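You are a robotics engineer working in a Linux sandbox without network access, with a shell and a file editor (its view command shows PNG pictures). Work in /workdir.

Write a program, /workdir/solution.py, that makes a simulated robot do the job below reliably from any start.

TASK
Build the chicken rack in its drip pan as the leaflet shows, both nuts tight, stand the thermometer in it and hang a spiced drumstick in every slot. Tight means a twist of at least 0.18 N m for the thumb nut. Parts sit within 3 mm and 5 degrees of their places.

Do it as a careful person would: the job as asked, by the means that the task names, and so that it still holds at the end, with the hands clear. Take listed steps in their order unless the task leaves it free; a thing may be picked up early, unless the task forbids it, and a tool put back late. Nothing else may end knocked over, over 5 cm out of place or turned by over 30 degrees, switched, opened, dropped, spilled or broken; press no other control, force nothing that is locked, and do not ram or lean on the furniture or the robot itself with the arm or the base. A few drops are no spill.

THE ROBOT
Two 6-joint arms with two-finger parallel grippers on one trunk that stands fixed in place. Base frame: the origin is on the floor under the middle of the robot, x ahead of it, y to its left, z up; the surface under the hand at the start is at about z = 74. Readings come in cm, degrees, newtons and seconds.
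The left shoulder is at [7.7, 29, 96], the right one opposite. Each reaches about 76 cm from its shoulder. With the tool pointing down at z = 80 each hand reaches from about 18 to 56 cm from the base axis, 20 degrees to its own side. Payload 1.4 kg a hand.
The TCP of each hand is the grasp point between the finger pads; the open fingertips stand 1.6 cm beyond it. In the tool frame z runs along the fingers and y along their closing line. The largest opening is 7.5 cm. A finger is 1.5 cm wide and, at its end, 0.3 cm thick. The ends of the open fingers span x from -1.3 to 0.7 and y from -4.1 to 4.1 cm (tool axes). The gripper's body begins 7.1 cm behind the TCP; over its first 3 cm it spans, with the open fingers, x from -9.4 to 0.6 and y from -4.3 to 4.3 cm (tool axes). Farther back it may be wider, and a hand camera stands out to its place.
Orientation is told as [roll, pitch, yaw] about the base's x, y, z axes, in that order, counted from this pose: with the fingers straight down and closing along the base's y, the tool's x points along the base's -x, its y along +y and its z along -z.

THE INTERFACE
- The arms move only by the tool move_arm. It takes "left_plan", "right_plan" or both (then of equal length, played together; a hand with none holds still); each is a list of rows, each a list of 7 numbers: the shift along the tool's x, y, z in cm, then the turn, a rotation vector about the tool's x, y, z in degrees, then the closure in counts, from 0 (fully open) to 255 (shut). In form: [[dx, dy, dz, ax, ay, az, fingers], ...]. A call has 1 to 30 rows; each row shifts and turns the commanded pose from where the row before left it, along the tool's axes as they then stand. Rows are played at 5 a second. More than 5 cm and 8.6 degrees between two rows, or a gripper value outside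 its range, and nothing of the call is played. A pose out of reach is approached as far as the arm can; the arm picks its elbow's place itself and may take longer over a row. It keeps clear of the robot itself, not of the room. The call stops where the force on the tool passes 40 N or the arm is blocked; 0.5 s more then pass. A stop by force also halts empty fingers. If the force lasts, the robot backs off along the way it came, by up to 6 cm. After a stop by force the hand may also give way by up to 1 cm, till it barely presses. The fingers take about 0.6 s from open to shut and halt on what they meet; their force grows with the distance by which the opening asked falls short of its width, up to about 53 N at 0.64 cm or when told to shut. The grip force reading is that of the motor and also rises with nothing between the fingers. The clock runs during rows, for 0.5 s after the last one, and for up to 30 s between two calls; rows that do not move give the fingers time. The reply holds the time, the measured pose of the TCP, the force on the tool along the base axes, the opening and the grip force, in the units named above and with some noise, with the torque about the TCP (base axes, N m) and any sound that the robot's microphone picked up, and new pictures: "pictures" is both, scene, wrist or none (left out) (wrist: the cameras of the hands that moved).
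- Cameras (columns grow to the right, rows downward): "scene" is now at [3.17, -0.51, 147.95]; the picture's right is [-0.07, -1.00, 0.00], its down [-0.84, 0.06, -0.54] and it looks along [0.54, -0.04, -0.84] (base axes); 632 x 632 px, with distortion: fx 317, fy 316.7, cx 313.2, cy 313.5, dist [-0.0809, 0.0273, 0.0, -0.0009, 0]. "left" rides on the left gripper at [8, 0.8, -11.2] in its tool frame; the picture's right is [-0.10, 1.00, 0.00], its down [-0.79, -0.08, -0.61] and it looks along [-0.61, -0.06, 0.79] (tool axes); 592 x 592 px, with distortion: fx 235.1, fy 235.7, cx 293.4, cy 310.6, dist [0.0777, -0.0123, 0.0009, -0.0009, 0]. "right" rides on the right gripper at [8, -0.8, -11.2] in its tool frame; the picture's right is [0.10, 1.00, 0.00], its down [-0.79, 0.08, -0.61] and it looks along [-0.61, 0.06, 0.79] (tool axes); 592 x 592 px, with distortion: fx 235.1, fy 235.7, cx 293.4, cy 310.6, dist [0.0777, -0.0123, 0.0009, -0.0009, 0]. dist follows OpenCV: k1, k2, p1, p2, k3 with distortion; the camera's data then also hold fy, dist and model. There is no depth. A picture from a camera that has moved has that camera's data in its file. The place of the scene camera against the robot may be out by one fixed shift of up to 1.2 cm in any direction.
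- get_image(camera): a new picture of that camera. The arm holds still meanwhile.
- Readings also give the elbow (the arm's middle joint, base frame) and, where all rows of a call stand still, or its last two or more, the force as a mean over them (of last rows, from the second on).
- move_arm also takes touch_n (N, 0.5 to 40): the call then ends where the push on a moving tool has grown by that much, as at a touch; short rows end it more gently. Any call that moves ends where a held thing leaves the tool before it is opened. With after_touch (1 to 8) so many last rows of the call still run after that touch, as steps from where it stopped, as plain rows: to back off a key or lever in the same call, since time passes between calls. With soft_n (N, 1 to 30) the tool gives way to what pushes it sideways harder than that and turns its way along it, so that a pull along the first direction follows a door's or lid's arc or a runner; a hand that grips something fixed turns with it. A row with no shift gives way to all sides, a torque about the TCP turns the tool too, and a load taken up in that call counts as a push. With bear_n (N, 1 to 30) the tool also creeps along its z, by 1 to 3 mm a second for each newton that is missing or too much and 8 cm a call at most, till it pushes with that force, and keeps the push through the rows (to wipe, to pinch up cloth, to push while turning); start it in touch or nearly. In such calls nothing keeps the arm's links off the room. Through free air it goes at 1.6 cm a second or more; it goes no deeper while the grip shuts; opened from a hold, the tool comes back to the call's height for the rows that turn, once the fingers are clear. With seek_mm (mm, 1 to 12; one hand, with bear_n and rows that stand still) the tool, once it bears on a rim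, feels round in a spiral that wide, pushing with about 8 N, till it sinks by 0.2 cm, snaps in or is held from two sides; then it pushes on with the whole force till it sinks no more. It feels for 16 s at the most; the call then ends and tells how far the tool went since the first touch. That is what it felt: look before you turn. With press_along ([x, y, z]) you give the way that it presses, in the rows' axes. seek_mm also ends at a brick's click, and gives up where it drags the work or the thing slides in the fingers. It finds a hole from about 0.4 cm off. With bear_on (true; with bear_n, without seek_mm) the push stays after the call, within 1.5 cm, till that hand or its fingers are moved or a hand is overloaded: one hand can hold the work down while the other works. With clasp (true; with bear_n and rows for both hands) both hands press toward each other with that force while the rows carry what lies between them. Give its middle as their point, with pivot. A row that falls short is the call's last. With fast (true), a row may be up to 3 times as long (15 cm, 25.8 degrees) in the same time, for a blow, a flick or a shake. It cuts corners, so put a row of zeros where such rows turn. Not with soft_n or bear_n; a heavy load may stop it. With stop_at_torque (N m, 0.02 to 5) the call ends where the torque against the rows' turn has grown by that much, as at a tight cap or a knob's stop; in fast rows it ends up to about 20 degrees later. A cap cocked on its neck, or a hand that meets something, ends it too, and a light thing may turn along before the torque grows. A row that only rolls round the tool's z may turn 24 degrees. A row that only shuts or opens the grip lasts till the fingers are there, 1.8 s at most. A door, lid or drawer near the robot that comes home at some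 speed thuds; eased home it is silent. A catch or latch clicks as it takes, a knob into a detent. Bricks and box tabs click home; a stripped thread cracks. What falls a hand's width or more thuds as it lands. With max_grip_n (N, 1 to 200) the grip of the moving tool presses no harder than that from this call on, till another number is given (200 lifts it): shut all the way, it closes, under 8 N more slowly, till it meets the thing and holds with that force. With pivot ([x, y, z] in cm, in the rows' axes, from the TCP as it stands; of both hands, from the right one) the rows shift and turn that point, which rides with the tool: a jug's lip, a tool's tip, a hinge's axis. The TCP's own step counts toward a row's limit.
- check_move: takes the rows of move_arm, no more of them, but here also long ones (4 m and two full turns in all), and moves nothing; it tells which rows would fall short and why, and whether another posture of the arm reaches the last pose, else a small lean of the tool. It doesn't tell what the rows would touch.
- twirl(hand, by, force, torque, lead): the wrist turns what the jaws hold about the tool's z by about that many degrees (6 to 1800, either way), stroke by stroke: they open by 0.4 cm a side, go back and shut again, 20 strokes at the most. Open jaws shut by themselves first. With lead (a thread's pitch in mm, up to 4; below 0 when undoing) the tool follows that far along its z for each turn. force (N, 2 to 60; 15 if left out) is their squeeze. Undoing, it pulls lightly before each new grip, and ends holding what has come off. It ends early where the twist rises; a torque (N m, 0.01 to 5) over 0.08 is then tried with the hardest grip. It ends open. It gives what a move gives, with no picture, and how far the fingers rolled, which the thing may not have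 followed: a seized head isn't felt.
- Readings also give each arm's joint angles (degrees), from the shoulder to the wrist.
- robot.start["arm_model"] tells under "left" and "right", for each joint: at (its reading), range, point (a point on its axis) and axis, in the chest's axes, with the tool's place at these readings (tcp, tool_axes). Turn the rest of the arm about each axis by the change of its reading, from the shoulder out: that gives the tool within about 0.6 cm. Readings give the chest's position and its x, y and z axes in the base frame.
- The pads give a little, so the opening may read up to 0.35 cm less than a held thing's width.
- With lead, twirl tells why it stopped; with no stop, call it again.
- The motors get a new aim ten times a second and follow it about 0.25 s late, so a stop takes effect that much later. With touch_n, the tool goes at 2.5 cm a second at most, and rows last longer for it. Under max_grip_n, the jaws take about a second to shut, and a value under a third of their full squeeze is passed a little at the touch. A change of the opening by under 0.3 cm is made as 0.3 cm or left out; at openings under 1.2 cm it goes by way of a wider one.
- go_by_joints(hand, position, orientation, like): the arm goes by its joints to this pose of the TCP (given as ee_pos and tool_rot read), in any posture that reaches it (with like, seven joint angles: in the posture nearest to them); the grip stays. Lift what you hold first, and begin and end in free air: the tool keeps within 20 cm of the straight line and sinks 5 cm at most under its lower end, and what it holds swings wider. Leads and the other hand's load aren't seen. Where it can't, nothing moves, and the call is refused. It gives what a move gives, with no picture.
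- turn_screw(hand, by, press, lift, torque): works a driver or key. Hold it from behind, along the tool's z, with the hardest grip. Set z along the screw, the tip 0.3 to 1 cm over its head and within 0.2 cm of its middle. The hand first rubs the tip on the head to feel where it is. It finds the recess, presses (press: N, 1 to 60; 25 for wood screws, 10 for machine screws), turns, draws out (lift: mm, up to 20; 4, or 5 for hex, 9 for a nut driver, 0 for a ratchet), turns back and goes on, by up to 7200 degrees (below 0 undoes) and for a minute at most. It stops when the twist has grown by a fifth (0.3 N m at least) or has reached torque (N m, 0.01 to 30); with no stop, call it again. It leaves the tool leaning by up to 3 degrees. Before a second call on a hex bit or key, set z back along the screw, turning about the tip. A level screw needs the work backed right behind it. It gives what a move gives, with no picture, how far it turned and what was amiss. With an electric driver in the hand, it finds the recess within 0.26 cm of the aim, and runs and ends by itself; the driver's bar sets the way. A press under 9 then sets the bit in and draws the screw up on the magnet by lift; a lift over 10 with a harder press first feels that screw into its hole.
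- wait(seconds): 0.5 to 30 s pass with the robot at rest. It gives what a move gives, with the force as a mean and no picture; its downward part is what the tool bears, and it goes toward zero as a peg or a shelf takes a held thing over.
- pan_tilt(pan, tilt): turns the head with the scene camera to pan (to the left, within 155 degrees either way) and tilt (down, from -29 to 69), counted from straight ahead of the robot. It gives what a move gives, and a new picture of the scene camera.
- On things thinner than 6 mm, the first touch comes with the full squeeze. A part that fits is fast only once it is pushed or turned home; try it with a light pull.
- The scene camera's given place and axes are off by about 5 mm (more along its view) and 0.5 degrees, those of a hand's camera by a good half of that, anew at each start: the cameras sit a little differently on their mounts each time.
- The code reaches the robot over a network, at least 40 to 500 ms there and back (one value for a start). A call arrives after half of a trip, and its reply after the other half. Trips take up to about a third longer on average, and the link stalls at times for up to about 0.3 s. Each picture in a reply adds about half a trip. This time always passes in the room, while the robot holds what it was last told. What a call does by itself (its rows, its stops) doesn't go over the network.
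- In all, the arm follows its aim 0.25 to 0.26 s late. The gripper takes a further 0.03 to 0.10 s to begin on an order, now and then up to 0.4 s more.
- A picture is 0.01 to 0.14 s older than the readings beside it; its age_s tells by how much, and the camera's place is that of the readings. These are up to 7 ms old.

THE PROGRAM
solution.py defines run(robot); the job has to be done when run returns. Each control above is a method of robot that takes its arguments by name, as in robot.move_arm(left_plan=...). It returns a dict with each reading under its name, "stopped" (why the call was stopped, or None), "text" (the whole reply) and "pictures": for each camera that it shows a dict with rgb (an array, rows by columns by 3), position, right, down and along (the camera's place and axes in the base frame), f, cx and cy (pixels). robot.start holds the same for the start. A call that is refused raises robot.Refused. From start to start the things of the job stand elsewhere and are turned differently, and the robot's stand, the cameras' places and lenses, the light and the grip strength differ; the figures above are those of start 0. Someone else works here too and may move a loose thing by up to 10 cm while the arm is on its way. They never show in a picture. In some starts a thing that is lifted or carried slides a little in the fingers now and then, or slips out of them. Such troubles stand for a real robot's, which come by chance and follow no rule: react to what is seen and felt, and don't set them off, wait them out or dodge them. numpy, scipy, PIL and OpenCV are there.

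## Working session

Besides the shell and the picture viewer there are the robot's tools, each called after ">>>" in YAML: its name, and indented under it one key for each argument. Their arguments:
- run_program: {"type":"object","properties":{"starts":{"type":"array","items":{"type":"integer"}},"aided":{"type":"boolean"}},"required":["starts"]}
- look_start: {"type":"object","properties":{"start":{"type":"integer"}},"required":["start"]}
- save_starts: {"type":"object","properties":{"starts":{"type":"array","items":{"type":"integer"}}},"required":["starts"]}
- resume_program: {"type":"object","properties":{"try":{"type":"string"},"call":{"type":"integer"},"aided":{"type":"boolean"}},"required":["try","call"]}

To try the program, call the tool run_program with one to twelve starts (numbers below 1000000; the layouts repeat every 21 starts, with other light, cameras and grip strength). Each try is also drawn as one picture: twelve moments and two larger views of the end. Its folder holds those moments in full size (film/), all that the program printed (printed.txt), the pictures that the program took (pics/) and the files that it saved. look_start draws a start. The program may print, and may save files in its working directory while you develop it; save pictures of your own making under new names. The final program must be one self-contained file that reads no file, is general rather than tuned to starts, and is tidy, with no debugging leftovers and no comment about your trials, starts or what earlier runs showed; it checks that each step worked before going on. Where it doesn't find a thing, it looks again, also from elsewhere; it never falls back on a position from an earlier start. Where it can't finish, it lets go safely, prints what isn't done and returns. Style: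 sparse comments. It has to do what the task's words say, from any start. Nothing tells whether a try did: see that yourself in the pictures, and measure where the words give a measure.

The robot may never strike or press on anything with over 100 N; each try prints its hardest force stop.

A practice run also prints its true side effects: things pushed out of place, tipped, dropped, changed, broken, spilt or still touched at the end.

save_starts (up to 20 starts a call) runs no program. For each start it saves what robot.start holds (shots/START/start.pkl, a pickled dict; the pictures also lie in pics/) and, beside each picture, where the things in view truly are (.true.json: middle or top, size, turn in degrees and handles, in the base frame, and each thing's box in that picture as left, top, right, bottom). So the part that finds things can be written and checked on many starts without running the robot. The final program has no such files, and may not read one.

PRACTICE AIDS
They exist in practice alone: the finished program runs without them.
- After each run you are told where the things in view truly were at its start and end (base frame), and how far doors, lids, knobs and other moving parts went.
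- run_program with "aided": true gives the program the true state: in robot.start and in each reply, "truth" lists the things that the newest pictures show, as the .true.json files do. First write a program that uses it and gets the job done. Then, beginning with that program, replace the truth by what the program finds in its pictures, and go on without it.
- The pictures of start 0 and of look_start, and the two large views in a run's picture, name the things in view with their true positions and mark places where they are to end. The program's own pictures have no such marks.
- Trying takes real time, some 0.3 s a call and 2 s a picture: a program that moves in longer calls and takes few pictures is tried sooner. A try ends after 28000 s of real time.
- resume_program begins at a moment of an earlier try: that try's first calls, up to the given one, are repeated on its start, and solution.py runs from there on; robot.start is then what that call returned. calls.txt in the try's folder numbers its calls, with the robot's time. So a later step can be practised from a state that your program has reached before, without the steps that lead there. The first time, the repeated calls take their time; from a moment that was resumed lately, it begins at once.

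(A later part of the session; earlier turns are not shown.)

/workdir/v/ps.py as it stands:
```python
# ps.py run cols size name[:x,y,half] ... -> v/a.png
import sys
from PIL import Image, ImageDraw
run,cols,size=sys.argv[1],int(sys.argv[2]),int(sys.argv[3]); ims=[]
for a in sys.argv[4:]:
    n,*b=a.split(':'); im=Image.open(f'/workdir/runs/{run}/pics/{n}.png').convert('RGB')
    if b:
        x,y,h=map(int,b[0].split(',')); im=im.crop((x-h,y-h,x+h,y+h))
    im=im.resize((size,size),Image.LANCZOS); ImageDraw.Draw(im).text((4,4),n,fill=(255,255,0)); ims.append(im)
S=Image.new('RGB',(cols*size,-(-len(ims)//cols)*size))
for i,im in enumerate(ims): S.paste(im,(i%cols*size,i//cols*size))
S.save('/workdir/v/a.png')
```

View /workdir/v/a.png

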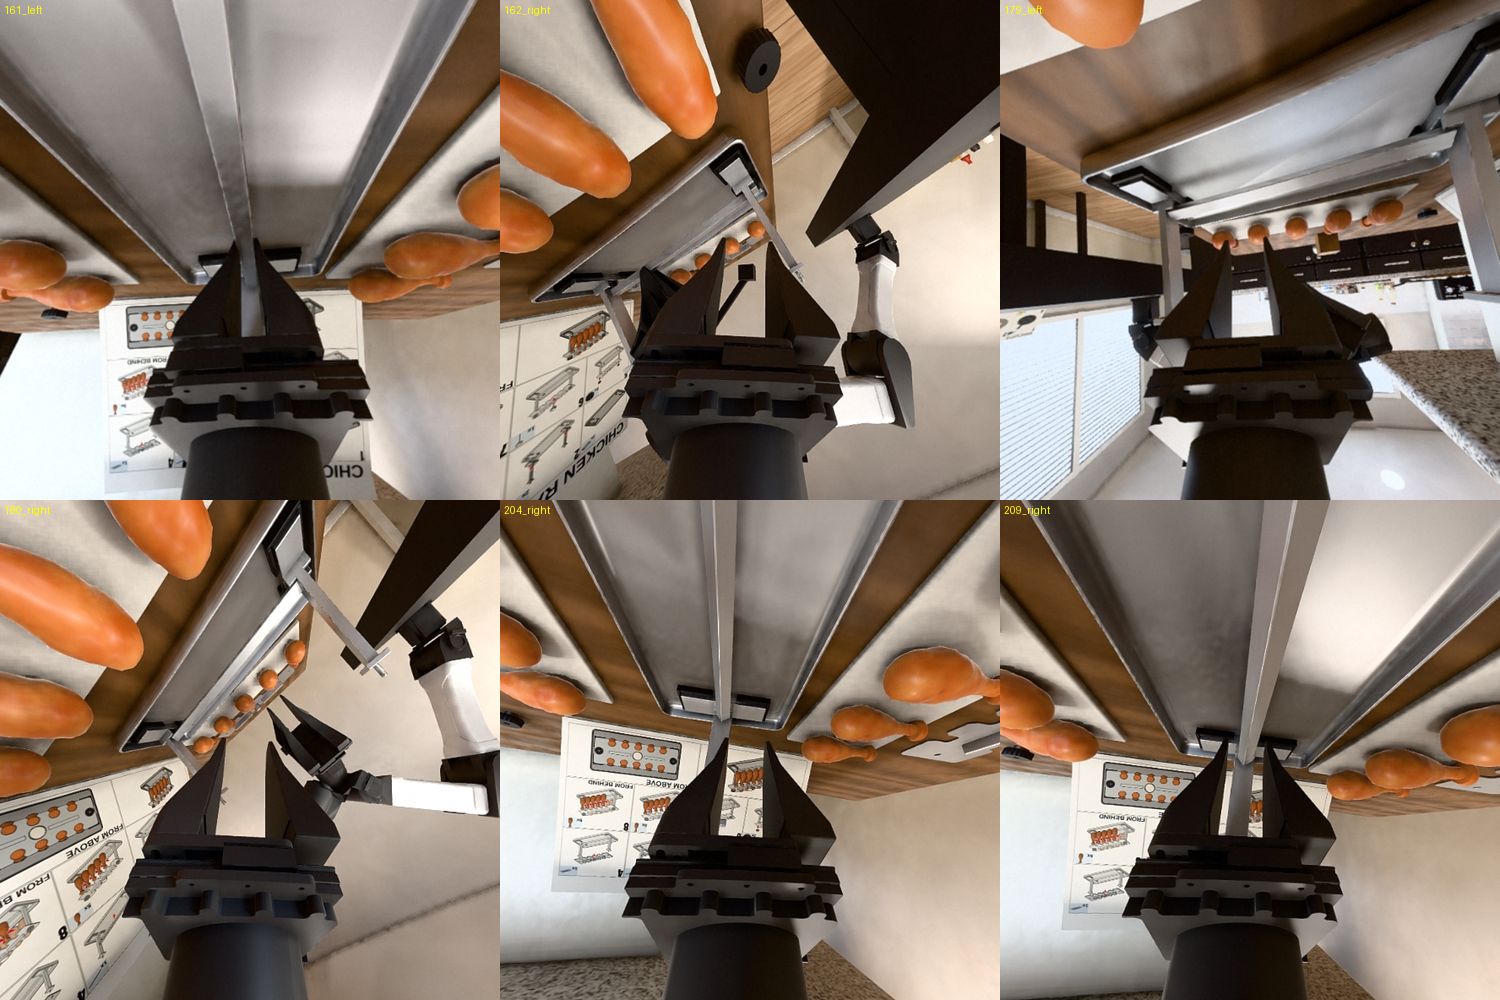

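```bash
cd /workdir && ls runs/040_start170/pics | grep png | sed 's/.png//' | tr '\n' ' ' | cut -c900-; echo; sed -n 60,72p src/c_parts.py; sed -n 1,125p src/i_grasp.py; sed -n 1,200p src/j_look.py
```

```text
cene 312_right 315_right 317_right 320_right 325_right 328_right 331_right 333_scene 335_right 337_right 340_right 342_scene 344_right 348_right 350_right 353_right 358_right 360_right 363_right 365_scene 

        s.beads((0, a * 0.6, 2), (0, a * 0.6, 14), 10, 0.6)
        s.beads((a * 0.8, -1.7, 14.6), (a * 0.8, 1.7, 14.6), 3, 0.3)
    return s


def brace_shape():
    s = Shape(0.3, 0.03)
    s.plate(-12.85, 12.85, -0.6, 0.6, -0.6, 0.6)
    s.beads((-12.25, 0, 0), (12.25, 0, 0), 25, 0.6)
    return s


def rail_shape():

# ---------------------------------------------------------------- choosing grips

BACK = 4.5
Grip = collections.namedtuple('Grip', 'pose width cost')
Reach = collections.namedtuple('Reach', 'cost spin away opening')


def fan(point, closing, width, depths, cost, step=8):
    """Grips on one point from all sides; a depth says how far beyond the TCP that point lies."""
    first = -X if closing[2] else -Z
    for a in range(0, 360, step):
        z = turn(a * closing) @ first
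        for y in (closing, -closing) if point[0] or point[1] else (closing,):
            for k, depth in enumerate(depths):
                yield Grip(pose(np.array(point) - depth * z, np.c_[np.cross(y, z), y, z]), width, cost + 0.4 * k)


GRIPS = {kind: [grip for line in lines for grip in fan(*line)] for kind, lines in {
    'pan': [((15.75, 0, 1.5), X, 0.3, [1.1], 0)] + [((x, 7.75, 1.5), Y, 0.3, [1.1], 1) for x in (-9, 0, 9)],
    'upright': [((0, 0, 14.6), Y, 4.0, [0.5], 0.5), ((0, 0, 14.6), X, 2.2, [0.5], 0.5),
                ((0, 0, 11.5), Y, 2.2, [0.5], 0), ((0, 0, 11.5), X, 1.0, [0.5], 0), ((0, 0, 6), Y, 2.2, [0.7], 0)],
    'brace': [((x, 0, 0.1), Y, 1.2, [1.1, 1.3], x / 3) for x in (0, 3, 6, 9)],
    'rail': [((x, 0, 1.2), Y, 0.8, [0.9, 1.2], x / 2 - 1.5) for x in (3, 5.5, 8)]
    + [((0, 0, 1.4), Y, 2.0, [0.8, 1.1], 1)],
    'nut': [((0, 0, 1.2), Y, 2.85, [0.8, 1.1], 0, 4)],
    'thermometer': [((0, 0, 3.55), Y, 3.6, [0.8], 0), ((1.1, 0, 3.55), Z, 1.2, [1.1], 2)]
    + [((0, 0, z), Y, 0.34, [1.0], 2 - z / 3) for z in (1.5, -1, -3)],
    'drumstick': [((0, 0, KNOB), Y, 2.25, [0.8], 0), ((0, 0, SHANK), Y, 1.25, [0.9], 2)],
    'block': [((0, 0, 4), closing, 5.0, [0.7], 0) for closing in (X, Y, -X, -Y)],
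}.items()}


def spins(kind, T):
    """The turns that make no difference to a thing."""
    if kind == 'block':
        return [pose()]
    if kind in ROUND:
        level = heading(T[2, :2])
        return [pose(R=Rz(level + a)) for a in range(0, 360, 12)]
    return [pose(R=Rz(a) @ Rx(b)) for a in (0, 180) for b in ((0, 90, 180, 270) if kind == 'brace' else (0,))]


def strain(q):
    """A cost for postures near the joints' ends, where nothing is left for corrections."""
    tight = np.maximum(1 - spare(q) / [10, 10, 20, 10, 25, 15], 0)
    return 3 * (tight ** 2).sum(-1) + ramp(q[..., 2], STRETCHED + 4, STRETCHED - 6)


def reaches(arm, thing, way, slack, grips):
    """For each of the grips with which the arm can lead the thing along a way and let go, how best to do it."""
    if not grips:
        return {}
    T, carried = way[-1], np.array(way[:-1]) @ inv(way[-1])
    names, grips, turns = list(grips), list(grips.values()), np.array(spins(thing.kind, T))
    which = np.array(list(itertools.product(range(len(grips)), range(len(turns)))))
    tools = T @ turns[which[:, 1]] @ np.array([g.pose for g in grips])[which[:, 0]]
    keep = np.flatnonzero(tools[:, 2, 2] < 0.2)
    keep = np.repeat(keep[spare(arm.solve(tools[keep])).min(1) > 0], 3)
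    which, tools = which[keep], tools[keep]
    back, across = -tools[:, :3, 2], tools[:, :3, 1]
    share = np.resize([0.5, 0, 1], len(keep))[:, None]
    away = unit((1 - share) * back + share * unit(Z - across[:, 2:] * across + 0.1 * back))
    stations = np.repeat(tools[:, None], 3 + len(carried), 1)
    stations[:, :3, :3, 3] += away[:, None] * [[0], [BACK / 2], [BACK]]
    stations[:, 3:] = carried @ stations[:, 3:]
    Q = arm.solve(stations)
    widths, best = np.array([g.width for g in grips])[which[:, 0]], {}
    for width in np.unique(widths):
        rows = np.flatnonzero((widths == width) & (spare(Q).min((1, 2)) > 0))
        balls, room = gripper_shape(round(width + slack, 1)).balls, np.full(len(rows), 2.5)
        for k in range(Q.shape[1]):
            if len(rows):
                free = arm.clearance(Q[rows, k], width + slack, [thing], apart=0, enough=2.5) - 0.6 * (k == 2)
                if k < 3:
                    M = inv(T) @ stations[rows, k]
                    P = balls[:, :3] @ M[:, :3, :3].transpose(0, 2, 1) + M[:, None, :3, 3]
                    own = thing.shape.distance(P.reshape(-1, 3), np.tile(balls[:, 3] + 1, len(rows)))
                    own = (own.reshape(len(rows), -1) - balls[:, 3]).min(1)
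                    free = np.minimum(free, np.maximum(own, 5 * own - 2.2))
                room = np.minimum(room, free)
                rows, room = rows[room > 0.5], room[room > 0.5]
        costs = strain(Q[rows]).max(1, initial=0) + 0.8 / room + 4 * across[rows, 2] ** 2 + 0.5 * (1 - back[rows, 2])
        for row, cost in zip(rows, costs + arm.wariness(Q[rows, 0])):
            i, k = which[row]
            if names[i] not in best or cost < best[names[i]].cost - 0.02:
                best[names[i]] = Reach(cost, turns[k], away[row], width + slack)
    return best


def sweep(arm, nut, centre, grip, elbow=0):
    """The widest range of headings, high to low, through which the arm can turn a nut with that grip."""
    headings = np.arange(0, 360, 4)
    Q = arm.solve(np.array([pose(centre, R) for R in Rz(headings)]) @ grip)
    free, clear = (spare(Q) > [3, 3, 7, 3, 12, 5]).all(1) & (Q[:, 2] > elbow), np.ones(len(Q), bool)
    if free.any():
        clear[free] = arm.clearance(Q[free], 4.2, [nut], apart=0, enough=1) > 0.45
    free &= clear & np.roll(clear, 1) & np.roll(clear, -1)
    steps, i = max((np.roll(free, -i).argmin() - 1, i) for i in range(len(free)))
    return headings[i] + 4 * steps, headings[i]


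def room_for(world, thing, T):
    """The least room between a thing in that pose and what else stands on the ground."""
    P, r = apply(T, thing.shape.balls[:, :3]), thing.shape.balls[:, 3]
    below = ('table', 'board') if (P[:, 2] - r).min() > TABLE + 0.6 else ('table',)
    others = [t for t in world.things if t.known and thing not in (t, t.parent) and t.kind not in below]
    return min((t.shape.distance(apply(inv(world.pose(t)), P), r + 5) - r).min() for t in others)


def resting_places(world, thing, rests):
    """Free places on the table, or for food on a board, in random order."""
    rng, balls = world.rng, thing.shape.balls
    for k in range(9000):
        T = pose((rng.uniform(23, 58), rng.uniform(-55, 50), TABLE), Rz(rng.uniform(0, 360))) @ rests[k % len(rests)]
        P = apply(T, balls[:, :3])
        feet = (P[P[:, 2] - balls[:, 3] < TABLE + 0.4, None] + 1.3 * circle(6)).reshape(-1, 3)
        height = BOARD if thing.kind == 'drumstick' and k < 7000 else 0
        if on_table(world, np.r_[P, feet], 3).all() and (ground(world, feet) == TABLE + height).all():
            if room_for(world, thing, shifted(T, height * Z)) > 2.2:
                yield shifted(T, height * Z)


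# ---------------------------------------------------------------- looking

PARK = np.array([-50, -10, 100, 70, 90, 0.0])
LIKELY = {'table': 0.1, 'block': 0.25, 'nut': 0.4, 'thermometer': 0.5}
LARGE = ('leaflet', 'board', 'drumstick', 'pan', 'rail', 'brace', 'upright')
SMALL = ('block', 'thermometer', 'nut')
APART = {'board': 20, 'nut': 2.5, 'drumstick': 3}


class Observer:
    def __init__(self, robot):
        self.robot = robot
        self.world = World(robot.start)
        self.arms = {h: Arm(robot, self.world, h) for h in HANDS}
        self.pan = self.world.one('pan')
        self.views = collections.deque(maxlen=5)

    def picture(self, camera):
        self.views.append(self.world.view(camera, self.robot.get_image(camera=camera)['pictures'][camera]))
        return self.views[-1]

    def look(self, cameras, *things):
        return self.world.follow([self.picture(camera) for camera in cameras], things)

    def confirm(self, cameras, *things):
        """Makes sure that the things are about where they are thought to be; tells whether all were in sight."""
        for _ in range(2):
            seen = self.look(cameras, *things)
            missing = [t for t in things if seen.get(t, 1) < SEEN]
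            if not missing:
                return all(t in seen for t in things)
        for t in missing:
            t.lost = True
        raise Trouble('the %s is not where it was' % missing[0].kind)

    def park(self, arm):
        if norm((arm.q - PARK) * LEVER) > 5:
            arm.travel(PARK)

    def free_arm(self, point):
        return min(self.arms.values(), key=lambda arm: norm(point - shoulder(arm.hand)) + 99 * bool(arm.load))

    def face(self, arm, points, near, far, lowest=35, unlike=()):
        """Brings a hand's camera to where it sees the points, if possible not along the given directions."""
        world, rng, n = self.world, self.world.rng, 6000
        points = np.reshape(points, (-1, 3))
        A = Rz(rng.uniform(0, 360, n)) @ Ry(rng.uniform(90 + lowest, 175, n)) @ Rz(rng.uniform(0, 360, n))
        distance, aside = rng.uniform(near, far, n), rng.uniform(-25, 25, n)
        eyes = points.mean(0) - distance[:, None] * A[:, :, 2]
        T = np.tile(np.eye(4), (n, 1, 1))
        T[:, :3, :3] = A @ Rx(aside) @ Ry(rng.uniform(5, 25, n))
        T[:, :3, 3] = eyes - T[:, :3, :3] @ world.mount[arm.hand][:3, 3]
        Q = arm.solve(T)
        cost = 2 * distance / near + strain(Q) + np.linalg.norm((Q - arm.q) * LEVER, axis=1) / 60 + abs(aside) / 80
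        cost += sum(2.5 * (A[:, :, 2] @ unit(way)) ** 2 for way in unlike)
        best = [i for i in np.argsort(cost) if spare(Q[i]).min() > 2][:400]
        options = []
        for i in np.array(best)[arm.clearance(Q[best], load=arm.load, apart=4.5) > 2.5][:90] if best else ():
            there = copy.copy(world)
            there.q = {**world.q, arm.hand: Q[i] - world.joint_error(arm.hand, Q[i])}
            lost = there.hidden(arm.hand, eyes[i], points + 2.2 * unit(eyes[i] - points))
            lost |= there.behind_robot(arm.hand, eyes[i], points)
            seen = apply(inv(T[i] @ world.mount[arm.hand]), points)
            options.append((cost[i] + 8 * (lost | (abs(seen[:, :2]).max(1) > 1.05 * seen[:, 2])).mean(), i))
        if options:
            arm.travel(Q[min(options)[1]])
        elif far < 60:
            self.face(arm, points, near + 5, far + 20, min(lowest, 20), unlike)
        else:
            raise Trouble('there is no place to look from')

    def accept(self, things, found, least):
        """Gives the best poses that were found to things of one kind that are still missing."""
        world, kind, balls = self.world, things[0].kind, things[0].shape.balls

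        def apart(other, T):
            M = inv(world.pose(other)) @ T
            room = other.shape.distance(apply(M, balls[:, :3])) - balls[:, 3]
            return norm(M[:3, 3]) > APART.get(kind, 4) and (room > -0.8).all()

        for score, T in found:
            thing = next((t for t in things if not t.known), None)
            if thing and score > least and all(apart(t, T) for t in world.all(kind) if t.known):
                flat = min(angle(T[2, :3], rest[2, :3]) for rest in KINDS[kind][2]) < 0.1
                if kind in ('pan', 'block'):
                    same = [T @ pose(R=Rz(a)) for a in range(0, 360, KINDS[kind][1])]
                    T = max(same, key=lambda U: U[:, 0] @ thing.local[:, 0])
                world.put(thing, T, lying(1.0, 4) if flat else np.repeat([0.7, 5], 3))

    def scan(self, views, kinds, centre=(55, 0), radius=65):
        for things in map(self.world.all, kinds):
            if not all(t.known for t in things):
                missing = next(t for t in things if not t.known)
                found = find(self.world, views, missing, centre, radius, count=6 + len(things))
                self.accept(things, found, LIKELY.get(missing.kind, 0.45))

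    def tour(self, arm, points):
        """Looks at these points of the table from close by, and forgets what does not show there."""
        shares = collections.defaultdict(list)
        for point in points:
            self.face(arm, self.on_top(*point), 28, 45, 45)
            for thing, share in self.look([arm.hand]).items():
                shares[thing].append(share)
        for thing in shares:
            if thing.kind in GRIPS and self.free_arm(thing.local[:3, 3]) is arm:
                thing.known &= bool(max(shares[thing]) > 0.25)

    def survey(self):
        world, left, right = self.world, *self.arms.values()
        for arm in self.arms.values():
            arm.travel(np.r_[min(arm.q[0], 25), PARK[1:]])
            self.park(arm)
        for t in world.things:
            t.known = False
        view = world.view('scene', self.robot.pan_tilt(pan=-4, tilt=60)['pictures']['scene'])
        self.scan([view], LARGE[:4], radius=40)
        if not self.pan.known:
            raise Trouble('the pan is not in sight')
        self.scan([view], ['table'], self.pan.local[:3, 3] + 13.5 * X, 5.5)
        self.scan([view], LARGE[4:])
        world.see(view, search=False)
        self.tour(left, ((20, 42), (25, 30), (18, 0)))
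        self.park(left)
        self.views.append(view)
        self.scan(self.views, LARGE)
        self.tour(right, ((15, -5), (10, -38), (28, -42), (42, -35)))
        self.scan(self.views, LARGE + SMALL)
        world.see(self.views[-1], search=False)

    def on_top(self, x, y):
        """A point over the table, counted from the middle of its near edge."""
        return self.world.one('table').local[:3, 3] + [x - TABLE_HALF[0], y, 2]

    def inspect(self, thing):
        """Looks at a thing closely from two sides; tells whether it is there."""
        world, along = self.world, []
        for _ in range(2):
            middle = apply(world.pose(thing), thing.shape.middle)
            arm = self.free_arm(middle)
            self.face(arm, middle, 18 + 0.5 * thing.shape.extent, 40, 40, along)
            along = [middle - world.camera(arm.hand)[0][:3, 3]]
            if self.look([arm.hand], *[self.pan] * (thing.parent is self.pan), thing).get(thing, 0) < SEEN + 0.1:
                return False
        return world.overlap(thing) < 0.6

    def overlook(self, centre, height):
        """Pictures of a part of the table from several sides, with the hand kept above a given height."""
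        arm, along = self.free_arm(centre), []
        if not self.arms[arm.other].load:
            self.park(self.arms[arm.other])
        if arm.tool[2, 3] < TABLE + height + 5:
            self.park(arm)
        try:
            arm.floor = TABLE + height - 1
            for _ in range(3):
                self.face(arm, centre + np.r_[9 * circle(7), 3 * circle(3)], 26, 42, 45, along)
                self.look([arm.hand])
                along = [centre - self.world.camera(arm.hand)[0][:3, 3]]
            self.park(arm)
        finally:
            arm.floor = 0
        self.look(['scene'])
        return list(self.views)[-4:]

    def seek(self, thing):
        """Looks for a thing about where it was last, and then all over the table."""
        world = self.world
        if thing.known and thing.parent is self.pan:
            world.unsettle(thing, 0.15)
            if self.inspect(thing):
                thing.lost = False
                return
        last = world.pose(thing)[:3, 3] * [1, 1, 0] + (TABLE + 2) * Z if thing.known else self.on_top(20, -40)
        everywhere = [self.on_top(x, y) for x in (12, 36) for y in (-38, -13, 13, 38)]
        places = [(last, 15)] * thing.known + [(p, 21) for p in sorted(everywhere, key=lambda p: norm(p - last))]
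        for arm in self.arms.values():
            if not arm.load:
                self.park(arm)
        thing.known = thing.lost = thing.done = False
        for centre, radius in places:
            views = self.overlook(centre, thing.shape.high[2])
            for guess in find(world, views, thing, centre, radius, True)[:3]:
                self.accept([thing], [guess], 0.22 if centre is last else 0.3)
                if thing.known and self.inspect(thing):
                    return
                thing.known = False
        raise Trouble('the %s cannot be found' % thing.kind)
```

```bash
cd /workdir && sed -n 144,330p src/h_motion.py; grep -n "def choose" -A32 src/f_world.py; grep -n "def follow" -A40 src/f_world.py
```

```text
    def call(self, control, **arguments):
        """Tells whether the arm fell short of its command."""
        try:
            self.reply = getattr(self.robot, control)(**arguments)
        except self.robot.Refused as refusal:
            raise Trouble(str(refusal)) from None
        self.world.read(self.reply)
        stopped, short = self.reply['stopped'], 'out of reach' in self.reply['text']
        if stopped or short:
            self.world.adrift = set(HANDS)
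            self.world.aim.update({h: tool_pose(self.reply, h) for h in (HANDS if stopped else [self.hand])})
        if stopped:
            raise (Dropped if 'left the tool' in stopped else Trouble)(stopped)
        return short

    def rebase(self):
        """After a stop the commanded pose is not known, so it is set anew to the pose as read."""
        position, orientation, like = (self.reply[self.hand + k] for k in ('_ee_pos', '_tool_rot', '_joint angles'))
        aim = tool_pose(self.reply, self.hand)
        with contextlib.suppress(Trouble):
            if not self.call('go_by_joints', hand=self.hand, position=position, orientation=orientation, like=like):
                self.world.aim[self.hand] = aim
                self.world.adrift.discard(self.hand)

    def play(self, aims, rest=0, **options):
        """Commands these poses in rows that are rounded as the robot rounds them, so that no error builds up."""
        if self.hand in self.world.adrift and aims:
            self.rebase()
        rows, before, speed = [], self.aim, 3 if options.get('fast') else 1
        for T in aims:
            step = gap(before, T)
            for left in range(1 + int(max(norm(step[:3]) / 4.9, norm(step[3:]) / 8.5) / speed), 0, -1):
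                rows.append(np.round(twist_of(inv(before) @ T) / left, 2))
                before = before @ twist(rows[-1])
        rows += [np.zeros(6)] * rest
        for k in range(0, len(rows), 30):
            plan = [[*map(float, row), self.closure] for row in rows[k:k + 30]]
            if self.call('move_arm', **{self.hand + '_plan': plan}, **options):
                if norm(gap(self.aim, before) / np.repeat([1, 5], 3)) > 2.5:
                    raise Trouble('the %s arm fell short' % self.hand)
                break
            self.world.aim[self.hand] = functools.reduce(np.matmul, map(twist, rows[k:k + 30]), self.aim)

    def lead(self, q, side):
        """How the lead of the aim over each joint, as it slides to that side, depends on the drag."""
        burden = self.world.burden(self.hand, q) / STIFFNESS
        own = weight_torque(self.hand, q) / STIFFNESS
        terms = side, side * abs(own + self.drag[-1] * burden), own, np.ones(6), side, np.ones(6)
        return np.c_[np.hstack([np.diag(term) for term in terms]), -burden]

    def expect(self, mass):
        self.drag_doubt[-1] = self.drag_doubt[:, -1] = 0
        self.drag[-1], self.drag_doubt[-1, -1] = mass, (0.4 * mass) ** 2

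    def learn(self, moved, run):
        """Updates the drag after a free move; run is how far each joint went since it last turned round."""
        keep = np.r_[np.ones(24), np.tile(np.exp(-abs(moved) / 25 - abs(moved).max() / 80 - 0.1 * (run != 0)), 2), 1]
        self.drag *= keep
        P = self.drag_doubt * np.outer(keep, keep) + np.diag((1 - keep ** 2) * np.r_[DRAG_SD, 0] ** 2)
        slid = (abs(run) > 0.9 * RUN_UP) & (self.q[2] > 36)
        H = self.lead(self.world.q[self.hand], np.sign(run))[slid]
        trail = (inverse(self.hand, self.aim) - inverse(self.hand, self.world.told[self.hand]))[slid]
        surprise, weight = trail - H @ self.drag, np.linalg.inv(H @ P @ H.T + 0.15 ** 2 * np.eye(len(H)))
        untouched = surprise @ weight @ surprise < 30
        untouched or say('  touched %.0f' % (surprise @ weight @ surprise), surprise, self.force, self.q[2].round())  # DEV
        K = P @ H.T @ weight * untouched
        self.drag += K @ np.clip(surprise, -0.7, 0.7)
        self.drag[:-1] = np.clip(self.drag[:-1], DRAG - 4 * DRAG_SD, DRAG + 4 * DRAG_SD)
        self.drag_doubt = P - K @ H @ P

    def follow(self, path, rest=1, push=None, point=(0, 0, 0), **options):
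        """Leads the joints through true postures, one for each row; a push, even of nought, means that it may touch."""
        world, hand = self.world, self.hand
        start, before, slack = world.q[hand], self.q, world.side[hand]
        frame = world.told[hand] @ inv(forward(hand, start))
        side, run, aims = np.zeros(6), np.zeros(6), []
        for true, force in zip(path, np.zeros((len(path), 3)) + (0 if push is None else push)):
            step, before = true - before, true
            run = np.where(run * step < 0, 0, run) + step
            side, slack = np.clip(side + step / 0.08, -1, 1), np.clip(slack + step / 0.05, -1, 1)
            q = true - world.joint_error(hand, true, slack)
            aim = q + self.lead(q, side) @ self.drag + force_torque(hand, q, force, point) / STIFFNESS
            aims.append(frame @ forward(hand, np.clip(aim, LIMITS[:, 0] - 2.5, LIMITS[:, 1] + 2.5)))
        self.play(aims, rest, **options)
        self.learn(world.q[hand] - start, run * (push is None and hand not in world.adrift))

    def travel(self, goal):
        start = self.q
        for q in self.route(goal):
            rows = max(abs(q - start).max() / 4.5, norm((q - start) * LEVER) / 2.8)
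            stops = np.linspace(start, q, 2 + int(rows / 22))
            for a, b in zip(stops, stops[1:]):
                self.follow([a + t * (b - a) for t in eased(3 + int(rows / (len(stops) - 1)))], 0)
            start = q

    def glide(self, goal, pace=0.7, push=None, point=(0, 0, 0)):
        """A slow straight move of the tool."""
        A, B = self.tool @ pose(point), goal @ pose(point)
        way = gap(A, B)
        steps = eased(3 + int(max(norm(way[:3]), norm(way[3:]) / 6) / pace))
        path = self.solve(np.array([between(A, B, t) @ inv(pose(point)) for t in steps]))
        end = self.world.base(self.hand) @ forward(self.hand, np.clip(path[-1], *LIMITS.T))
        if spare(path).min() < -5 and norm(gap(end, goal)[:3]) > 1.2:
            raise Trouble('that is beyond the reach of the %s arm' % self.hand)
        self.follow(path, 1, push, point)

    def shift(self, way):
        """Moves the tool straight, as far along the way as the arm reaches."""
        goals = np.array([shifted(self.tool, t * way) for t in np.linspace(1, 0.2, 9)])
        self.glide(goals[np.argmax(np.minimum(spare(self.solve(goals)).min(1), -3))])

    def rates(self, point):
        return jacobian(self.hand, self.q, apply(forward(self.hand, self.q), point))

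    def settle(self, goal, point, within, along=Z, tries=5):
        """Corrects by as few joints as will do, until a point of the tool lies on the given line through its goal."""
        scale = np.eye(6)
        scale[:2, 2] = -along[:2] / along[2]
        scale /= np.array(within)[:, None] * (1 + 1.5 * ramp(self.q[2], STRETCHED + 4, STRETCHED - 4))
        first = abs(scale @ gap(self.tool, goal, point)).max()
        for k in range(tries):
            miss, J = scale @ gap(self.tool, goal, point), scale @ self.rates(point)
            if abs(miss).max() < 1 + 0.1 * k:
                break
            steps = [np.linalg.solve(J.T @ J + np.diag(reluctance), J.T @ miss)
                     for reluctance in itertools.product((0.1, 1e9), repeat=6)]
            scatter = 0.1 * np.linalg.norm(J, axis=0) * [1, 1.6, 2, 1.2, 1, 1] + 0.15
            self.nudge(min(steps, key=lambda s: norm(np.r_[miss - J @ s, scatter[abs(s) > 1e-3], 0.2 * s])))
        return first

    def nudge(self, step):
        """A joint sticks in a short step, so it takes a run-up from the side from which it came last."""
        goal = self.q + step * min(1, 4 / (abs(step).max() + 1e-9))
        short = (abs(step) > 1e-3) & (abs(step) < RUN_UP)
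        start = np.where(short, goal - np.copysign(RUN_UP + 0.5 * abs(step), self.world.side[self.hand]), self.q)
        self.follow([start] * (2 if short.any() else 0) + [start + t * (goal - start) for t in eased(3)])

    def dip(self, depth, point):
        """Lowers a point of the tool by the shoulder alone, so that no other joint slips."""
        step = -depth / self.rates(point)[2, 1] * np.eye(6)[1]
        self.follow([self.q + t * step for t in eased(4)], 1, 0 * Z)

    def stir(self, goal, point, size, force, swing=0):
        """Bears down lightly on a point of the tool and leads it round a growing spiral, turning to and fro."""
        give = 0.573 * (self.rates(point)[2] ** 2 / STIFFNESS).sum()
        t = np.linspace(0.1, 1, 27)
        u = t[:, None] * (Rz(1080 * t + self.world.rng.uniform(0, 360)) @ X)
        u = np.r_[u, [0.3 * u[-1], 0 * Z]]
        push = force * np.cross(Z, u) * np.sign(size) - min(1.3 + 0.3 / give, 6) * Z
        turns = Rz(swing * np.sin(np.linspace(0, 2 * math.pi, len(u))))
        path = [pose(apply(goal, point) + v * size, R @ goal[:3, :3]) @ inv(pose(point)) for v, R in zip(u, turns)]
        self.follow(self.solve(np.array(path)), 1, push, point)

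    def press(self, force, point=PAD):
        """Holds the posture and gives that force; with none, nothing springs when the fingers open."""
        self.follow([self.q], 0, force, point)

    def jaws(self, width, force=200):
        self.closure = int(np.clip(round(255 * (1 - width / OPEN)), 0, 255))
        self.play([], 1, max_grip_n=force)

330:    def choose(self, views, thing, poses, bonus):
331-        """Gives a thing the one of several poses that fits best, the first with a bonus; tells its score and number."""
332-        before, others, results = self.state(), [t for t in self.things if t is not thing], []
333-        for k, T in enumerate(poses):
334-            self.restore(before)
335-            self.put(thing, T, np.array([0.05, 0.15, 0.08, 1, 0.3, 0.7]), thing.parent)
336-            found, sought = self.match(views, [thing], others)[thing]
337-            results.append((found / max(sought, 2.5) + bonus * (k == 0), k, self.state()))
338-        say('  choose', np.array([r[0] for r in results]))  # DEV
339-        self.restore(max(results)[2])
340-        return max(results)[:2]
341-
342-    def then(self, view):
343-        """The same room, with the arms as they stood for that picture."""
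344-        past = copy.copy(self)
345-        past.q, past.side, past.width, past.head = view.readings
346-        return past
347-
348-    def view(self, camera, picture):
349-        view = View(camera, picture)
350-        if camera == 'scene':
351-            self.head = view.told
352-        else:
353-            self.note(camera, view.told @ inv(self.mount[camera]), self.q[camera], 0.1)
354-        view.readings = dict(self.q), dict(self.side), dict(self.width), self.head
355-        return view
356-
357-    def hidden(self, camera, eye, P, but=None):
358-        out = self.behind_robot(camera, eye, P)
359-        for t in self.things:
360-            if t.known and t is not but:
361-                B = inv(self.pose(t))
362-                out |= t.shape.hides(apply(B, eye), apply(B, P))
299:    def follow(self, views, things, tries=(0.1, 0.1, 0.2, 0.2, 0.3, 0.3, 0.5, 0.5, 0.8, 0.8)):
300-        """Gives the share of edges found for what is in sight; the given things are sought nearby if they fit badly."""
301-        for thing in things:
302-            self.unsettle(thing, 0.02)
303-        before = self.state()
304-        seen = {t: found / sought for t, (found, sought) in self.match(views, things).items() if sought > 2.5}
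305-        doubtful = [t for t in things if seen.get(t, 1) < SURE]
306-        if doubtful:
307-            self.restore(before)
308-            self.match(views, things, [t for t in self.things if t in doubtful or t.parent in doubtful])
309-        for thing in doubtful:
310-            before, first = self.state(), thing.local
311-            others = [t for t in self.things if whole(t, doubtful) is not thing]
312-            found, shown = self.match(views, doubtful, others)[thing] + [0, 1e-9]
313-            best, sunk = (found / shown + 0.06, self.state()), self.overlap(thing) + 0.05
314-            for k, size in enumerate(tries):
315-                if best[0] < SURE + 0.04:
316-                    self.restore(before)
317-                    self.unsettle(thing, size, size * (k % 2))
318-                    self.match(views[::-1 if k % 2 else 1], doubtful, others)
319-                    state, slide = self.state(), norm(gap(first, thing.local, apply(inv(first), PAD))[:3])
320-                    found, sought = self.match(views, doubtful, others, False)[thing]
321-                    score = (found + 0.2 * max(shown - sought, 0)) / max(shown, sought, 2.5)
322-                    score -= 0.05 * (size + min(slide, 2) * (thing.parent in HANDS))
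323-                    score -= 0.7 * max(self.overlap(thing) - sunk, 0)
324-                    if score > max(best[0], SEEN):
325-                        best = score, state
326-            self.restore(best[1])
327-            seen[thing] = best[0]
328-        return seen
329-
330-    def choose(self, views, thing, poses, bonus):
331-        """Gives a thing the one of several poses that fits best, the first with a bonus; tells its score and number."""
332-        before, others, results = self.state(), [t for t in self.things if t is not thing], []
333-        for k, T in enumerate(poses):
334-            self.restore(before)
335-            self.put(thing, T, np.array([0.05, 0.15, 0.08, 1, 0.3, 0.7]), thing.parent)
336-            found, sought = self.match(views, [thing], others)[thing]
337-            results.append((found / max(sought, 2.5) + bonus * (k == 0), k, self.state()))
338-        say('  choose', np.array([r[0] for r in results]))  # DEV
339-        self.restore(max(results)[2])
```

```bash
cd /workdir && ls runs/040_start170/pics | grep png | sed 's/.png//' | tr '\n' ' ' | cut -c500-1300; echo; ls runs | tail -60 | tr '\n' ' '; cat v/tr.py; cat x/dev.py x/full.py mk.sh
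```

```text
6_right 178_right 181_right 183_right 186_right 190_right 193_right 200_right 202_right 205_right 211_right 215_right 218_right 221_right 224_right 227_right 235_left 237_left 239_left 247_right 249_right 255_right 257_right 259_right 262_scene 264_right 267_right 269_right 273_right 277_right 279_right 282_right 285_scene 287_right 291_right 294_right 297_right 301_right 304_right 308_right 310_scene 312_right 315_right 317_right 320_right 325_right 328_right 331_right 333_scene 335_right 337_right 340_right 342_scene 344_right 348_right 350_right 353_right 358_right 360_right 363_right 365_scene 

036_start100 036_start101 036_start102 036_start103 036_start84 036_start85 036_start88 036_start91 036_start92 036_start95 036_start97 036_start99 037_start105 037_start106 037_start107 037_start108 037_start109 037_start110 037_start111 037_start114 037_start115 037_start116 037_start119 037_start125 038_start127 038_start130 038_start133 038_start134 038_start135 038_start138 038_start139 038_start141 038_start142 038_start143 038_start144 038_start145 039_start147 039_start149 039_start150 039_start151 039_start152 039_start153 039_start156 039_start157 039_start158 039_start161 039_start163 039_start167 040_start168 040_start169 040_start170 040_start171 040_start173 040_start174 040_start175 040_start177 040_start179 040_start181 040_start183 040_start186 # tr.py RUN_startS a b kinds : true poses (relative to the true pan) by call
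import pickle,sys,numpy as np
np.set_printoptions(precision=2,suppress=True)
L=pickle.load(open('/workdir/runs/%s/log.pkl'%sys.argv[1],'rb')); a,b=int(sys.argv[2]),int(sys.argv[3]); last=None; pan=None
for i,(n,kw,r) in enumerate(L):
    T=r.get('truth') or []
    for t in T:
        if t['name']=='drip pan': pan=t
    if a<=i<=b and T and pan:
        y=np.radians(pan['yaw']+90); y=(y+np.pi/2)%np.pi-np.pi/2; R=np.array([[np.cos(y),np.sin(y),0],[-np.sin(y),np.cos(y),0],[0,0,1]])
        s=' '.join('%s %s y%.1f t%.1f'%(t['name'].split()[-1][:2],R@(np.array(t['centre'])-[*pan['centre'][:2],0]),(t['yaw']-pan['yaw']+90)%180-90,t.get('tilt',0)) for t in T if any(k in t['name'] for k in sys.argv[4].split(',')))
        if s!=last and s: print(i,np.array(pan['centre'][:2]),s); last=s

# ---- development aids
import pickle, time, traceback
np.set_printoptions(precision=2, suppress=True, linewidth=190)
KIND={'drip pan':'pan','rack upright':'upright','cross brace':'brace','slotted rail':'rail','oven thermometer':'thermometer','spiced drumstick':'drumstick','thumb nut':'nut'}
MID={'pan':1,'upright':8.2,'brace':0,'rail':1,'thermometer':0,'drumstick':0,'nut':.9}
def true_pose(t):
    k=KIND[t['name']]
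    R=Rz(t['yaw'])@Rx(t['tilt']) if k in('drumstick','thermometer') else Rz(t['yaw']+90)
    return k,pose(np.array(t['centre'])-R[:,2]*MID[k],R)
class Recorder:
    def __init__(s, robot):
        s.robot=robot; s.Refused=robot.Refused; s.start=robot.start; s.log=[('start',{},s.pack(robot.start))]
    def pack(s,r):
        r=dict(r)
        if r.get('pictures'): r['pictures']={c:{**p,'rgb':BASE[0]+len(getattr(s,'log')) if 'log' in vars(s) else None} for c,p in r['pictures'].items()}
        return r
    def __getattr__(s,name):
        def f(**kw):
            r=getattr(s.robot,name)(**kw); s.log.append((name,kw,s.pack(r))); s.last=r; return r
        return f
    def save(s): pickle.dump(s.log,open('log.pkl','wb'))
def room18(w,truth):
    for t in truth:
        k,T=true_pose(t); w.put(next(a for a in w.all(k) if not a.known),T,lying(.04,.3))
    w.put(w.one('leaflet'),pose((59.96,-11.95,74),Rz(3.03)),lying(.3,.5)); w.put(w.one('block'),pose((50,-41,74)),lying(.1,.5))
    w.put(w.all('board')[0],pose((40.5,-25.65,74),Rz(1)),lying(.3,.5)); w.put(w.all('board')[1],pose((38.4,18.4,74),Rz(-2.7)),lying(.3,.5)); w.put(w.one('table'),pose((53,-3,74)),lying(.5,.2))
LOG=open('dbg.txt','w'); REC=[]
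def say(*a):
    print('%4d'%(len(REC[0].log)-1+BASE[0] if REC else 0),*a,file=LOG,flush=True)
def off(w,t,truth):
    T=w.pose(t); c=[U for k,U in map(true_pose,[a for a in truth or [] if a['name'] in KIND]) if k==t.kind and norm(U[:3,3]-T[:3,3])<5]
    if not c: return None
    m=[0,0,MID[t.kind]]; return min((apply(T,m)-apply(U,m) for U in c),key=norm)
def report(w,truth):
    for t in w.things:
        if t.kind!='drumstick' or not t.known: say('  ',t.kind,t.known and (w.pose(t)[:3,3],round(heading(w.pose(t)[:,0])),off(w,t,truth)))
def instrument(j,r):
    REC.append(r); w=j.world; look=j.look
    def look2(cameras,*things,**k):
        pre=snapshot(j); A=[w.pose(h) for h in cameras if h!='scene']; L=[t.local for t in things]; t0=time.time(); s=look(cameras,*things,**k); t0=time.time()-t0
        say('see',''.join(c[0] for c in cameras),'inn',*['%.2f'%norm(gap(a,w.pose(h))[:3]) for a,h in zip(A,[c for c in cameras if c!='scene'])],' '.join('%s%d'%(t.kind[:2],min(9,v*10)) for t,v in s.items() if t.kind not in('drumstick','board','leaflet') and t not in things),'d'+''.join('%d'%min(9,v*10) for t,v in s.items() if t.kind=='drumstick' and t not in things),
            *['| %s %.2f moved %.2f/%.1f'%(t.kind[:2],s.get(t,-1),norm(gap(l,t.local)[:3]),norm(gap(l,t.local)[3:])) for t,l in zip(things,L)],*[off(w,t,r.last.get('truth'))-off(w,j.pan,r.last.get('truth')) for t in things if t is not j.pan and off(w,t,r.last.get('truth')) is not None and off(w,j.pan,r.last.get('truth')) is not None])
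        for i,view in zip(range(-len(cameras),0),list(j.views)[-len(cameras):]):
            r.log[i][2]['world']=([(t.known,t.parent if not isinstance(t.parent,Thing) else w.things.index(t.parent),t.local) for t in w.things],w.x.copy(),view.readings,w.mount)
        if any(s.get(t,1)<.7 or norm(gap(l,t.local)[:3])>.3 for t,l in zip(things,L)): r.log[-1][2]['pre']=pre
        return s
    j.look=look2
    plan=j.plan
    def plan2(things,way):
        t0=time.time(); hop=plan(things,way); thing=hop.thing; T=w.pose(thing)@hop.take.spin@hop.grip.pose; U=hop.way[-1]@hop.give.spin@hop.grip.pose
        say('PLAN' if hop.way is way else 'DETOUR',thing.kind,'%.0fs'%(time.time()-t0),hop.arm.hand,'w',hop.grip.width,'%.1f'%hop.take.opening,'at',T[:3,3].round(),'q',hop.arm.solve(T).round(),'to',U[:3,3].round(),'q',hop.arm.solve(U).round(),'cost %.1f %.1f %.1f'%(hop.take.cost,hop.give.cost,hop.cost)); return hop
    j.plan=plan2
    for a in j.arms.values():
        def wrap_(a=a,jaws=a.jaws,call=a.call):
            def jaws2(*x,**k): jaws(*x,**k); x[0]==0 and LOUD[0]<50 and say('jaws',x,a.width,a.reply[a.hand+'_grasp_force'])
            def call2(*x,**k):
                try: return call(*x,**k)
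                except Trouble as e: x[0]!="move_arm" and say("REFUSED",e); raise
                finally:
                    extra=[l for l in a.reply['text'].split('\n') if not l.startswith(('left_','right_','time','chest','head','left joints','right joints','stops so far'))]
                    if extra: say('TEXT',extra)
            def settle2(goal,point=(0,0,0),*x,settle=a.settle,**k):
                n=len(r.log); f=a.follow; L=[gap(goal,a.tool,point)]
                def f2(*y,**z): f(*y,**z); L.append(gap(goal,a.tool,point))
                a.follow=f2
                try: return settle(goal,point,*x,**k)
                finally:
                    del a.follow; len(L)>LOUD[0] and say("settle",*[l[:3] for l in L])
            a.jaws=jaws2; a.call=call2; a.settle=settle2
        wrap_()
    global find
    f0=find
    def find2(w,views,thing,*a,**k):
        t0=time.time(); f=f0(w,views,thing,*a,**k); g=[]
        for s,T in f:
            if all(norm(T[:3,3]-U[:3,3])>4 for _,U in g): g.append((s,T))
        say('find',thing.kind,'%.0fs'%(time.time()-t0),' '.join('%.2f(%.0f,%.0f)'%(s,T[0,3],T[1,3]) for s,T in g[:len(w.all(thing.kind))+2][-4:])); return f
    find=find2
def stare(j,arm,point,way,near,far=None,spread=12):
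    w=j.world; n=6000; rng=w.rng; d=unit(unit(way)+rng.normal(size=(n,3))*math.radians(spread)); x=unit(np.cross(rng.normal(size=(n,3)),d))
    C=np.tile(np.eye(4),(n,1,1)); C[:,:3,:3]=np.stack([x,np.cross(d,x),d],-1)@Rx(rng.uniform(-40,-5,n)); r=rng.uniform(near,far or near+3,n); C[:,:3,3]=point-d*r[:,None]
    Q=arm.solve(C@inv(w.mount[arm.hand])); ok=spare(Q).min(1)>2; Q,d,r=Q[ok],d[ok],r[ok]; ok=arm.clearance(Q,load=arm.load)>1.2; Q,d,r=Q[ok],d[ok],r[ok]
    arm.travel(Q[np.argmin(strain(Q)+20*(1-d@unit(way))+4*r/near)])
def snapshot(j):
    w=j.world; n=len(REC[0].log)-1+BASE[0]; idx=lambda p:w.things.index(p) if isinstance(p,Thing) else p
    return pickle.dumps(dict(n=n,things=[{**{k:v for k,v in vars(t).items() if k!='shape'},'parent':idx(t.parent)} for t in w.things],
           w={k:v for k,v in vars(w).items() if k not in('things','see')},arms={h:{k:({x:y for x,y in v.items() if x!='pictures'} if k=='reply' else v) for k,v in vars(a).items() if k not in('robot','world') and not callable(v)} for h,a in j.arms.items()},
           job={k:v for k,v in vars(j).items() if isinstance(v,(int,float,np.ndarray,str))},hop=j.hop and (j.hop.cost,idx(j.hop.thing),j.hop.arm.hand,tuple(j.hop.grip),tuple(j.hop.take),tuple(j.hop.give),j.hop.way)))
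def checkpoint(j,name):
    n=len(REC[0].log)-1+BASE[0]; open('ck%d.pkl'%n,'wb').write(snapshot(j))
BASE=[0]; LOUD=[2]
def restore(j,path):
    if '@' in path: path,i=path.split('@'); d=pickle.loads(pickle.load(open(path+'/log.pkl','rb'))[int(i)][2]['ck'])
    else: d=pickle.load(open(path,'rb'))
    w=j.world; vars(w).update(d['w']); BASE[0]=d['n']; vars(j).update(d['job'])
    for t,v in zip(w.things,d['things']):
        vars(t).update(v)
        if isinstance(t.parent,int): t.parent=w.things[t.parent]
    for h,a in j.arms.items(): vars(a).update({k:v for k,v in d['arms'][h].items() if not(k.startswith('drag') and len(v)!=len(a.drag))})
    if 'aim' not in d['w']: w.aim={h:d['arms'][h]['aim'] for h in HANDS}; w.adrift=set(HANDS)
    h=d.get('hop'); j.hop=h and Hop(h[0],w.things[h[1]],j.arms[h[2]],Grip(*h[3]),Reach(*h[4]),Reach(*h[5]),h[6])
def begin(robot,resume=None):
    r=Recorder(robot)
    if resume:
        s=pickle.load(open('/workdir/shots/0/start.pkl','rb')); r.start={**s,**{k:v for k,v in robot.start.items() if k!='pictures'}}
    j=Job(r)
    if resume: restore(j,'/workdir/runs/'+resume)
    instrument(j,r); return r,j

def run(robot):
    r, j = begin(robot); t0=time.time()
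    try: j.work()
    except Exception: say(traceback.format_exc()); print(traceback.format_exc()[-100:])
    say('END',list(j.open_steps()),'sim',j.arms['right'].reply['time'],'wall',time.time()-t0); print('open:',len(j.open_steps()))
    r.save()
#!/bin/bash
# mk.sh [extra files]: builds solution.py from src/[a-z]_*.py plus optional experiment files
cd /workdir; cat src/[a-z]_*.py "$@" > solution.py; python -c "import ast;ast.parse(open('/workdir/solution.py').read())"
```

```bash
cd /workdir && ls runs/040_start170/pics | grep png | sed 's/.png//' | tr '\n' ' ' | cut -c380-520; echo; python v/ps.py 040_start170 3 500 178_right 186_right 205_right 235_left 239_left 259_right
```

```text
eft 134_right 140_left 141_right 143_left 144_right 146_left 147_right 151_left 152_right 155_left 156_right 175_left 176_right 178_right 181
```

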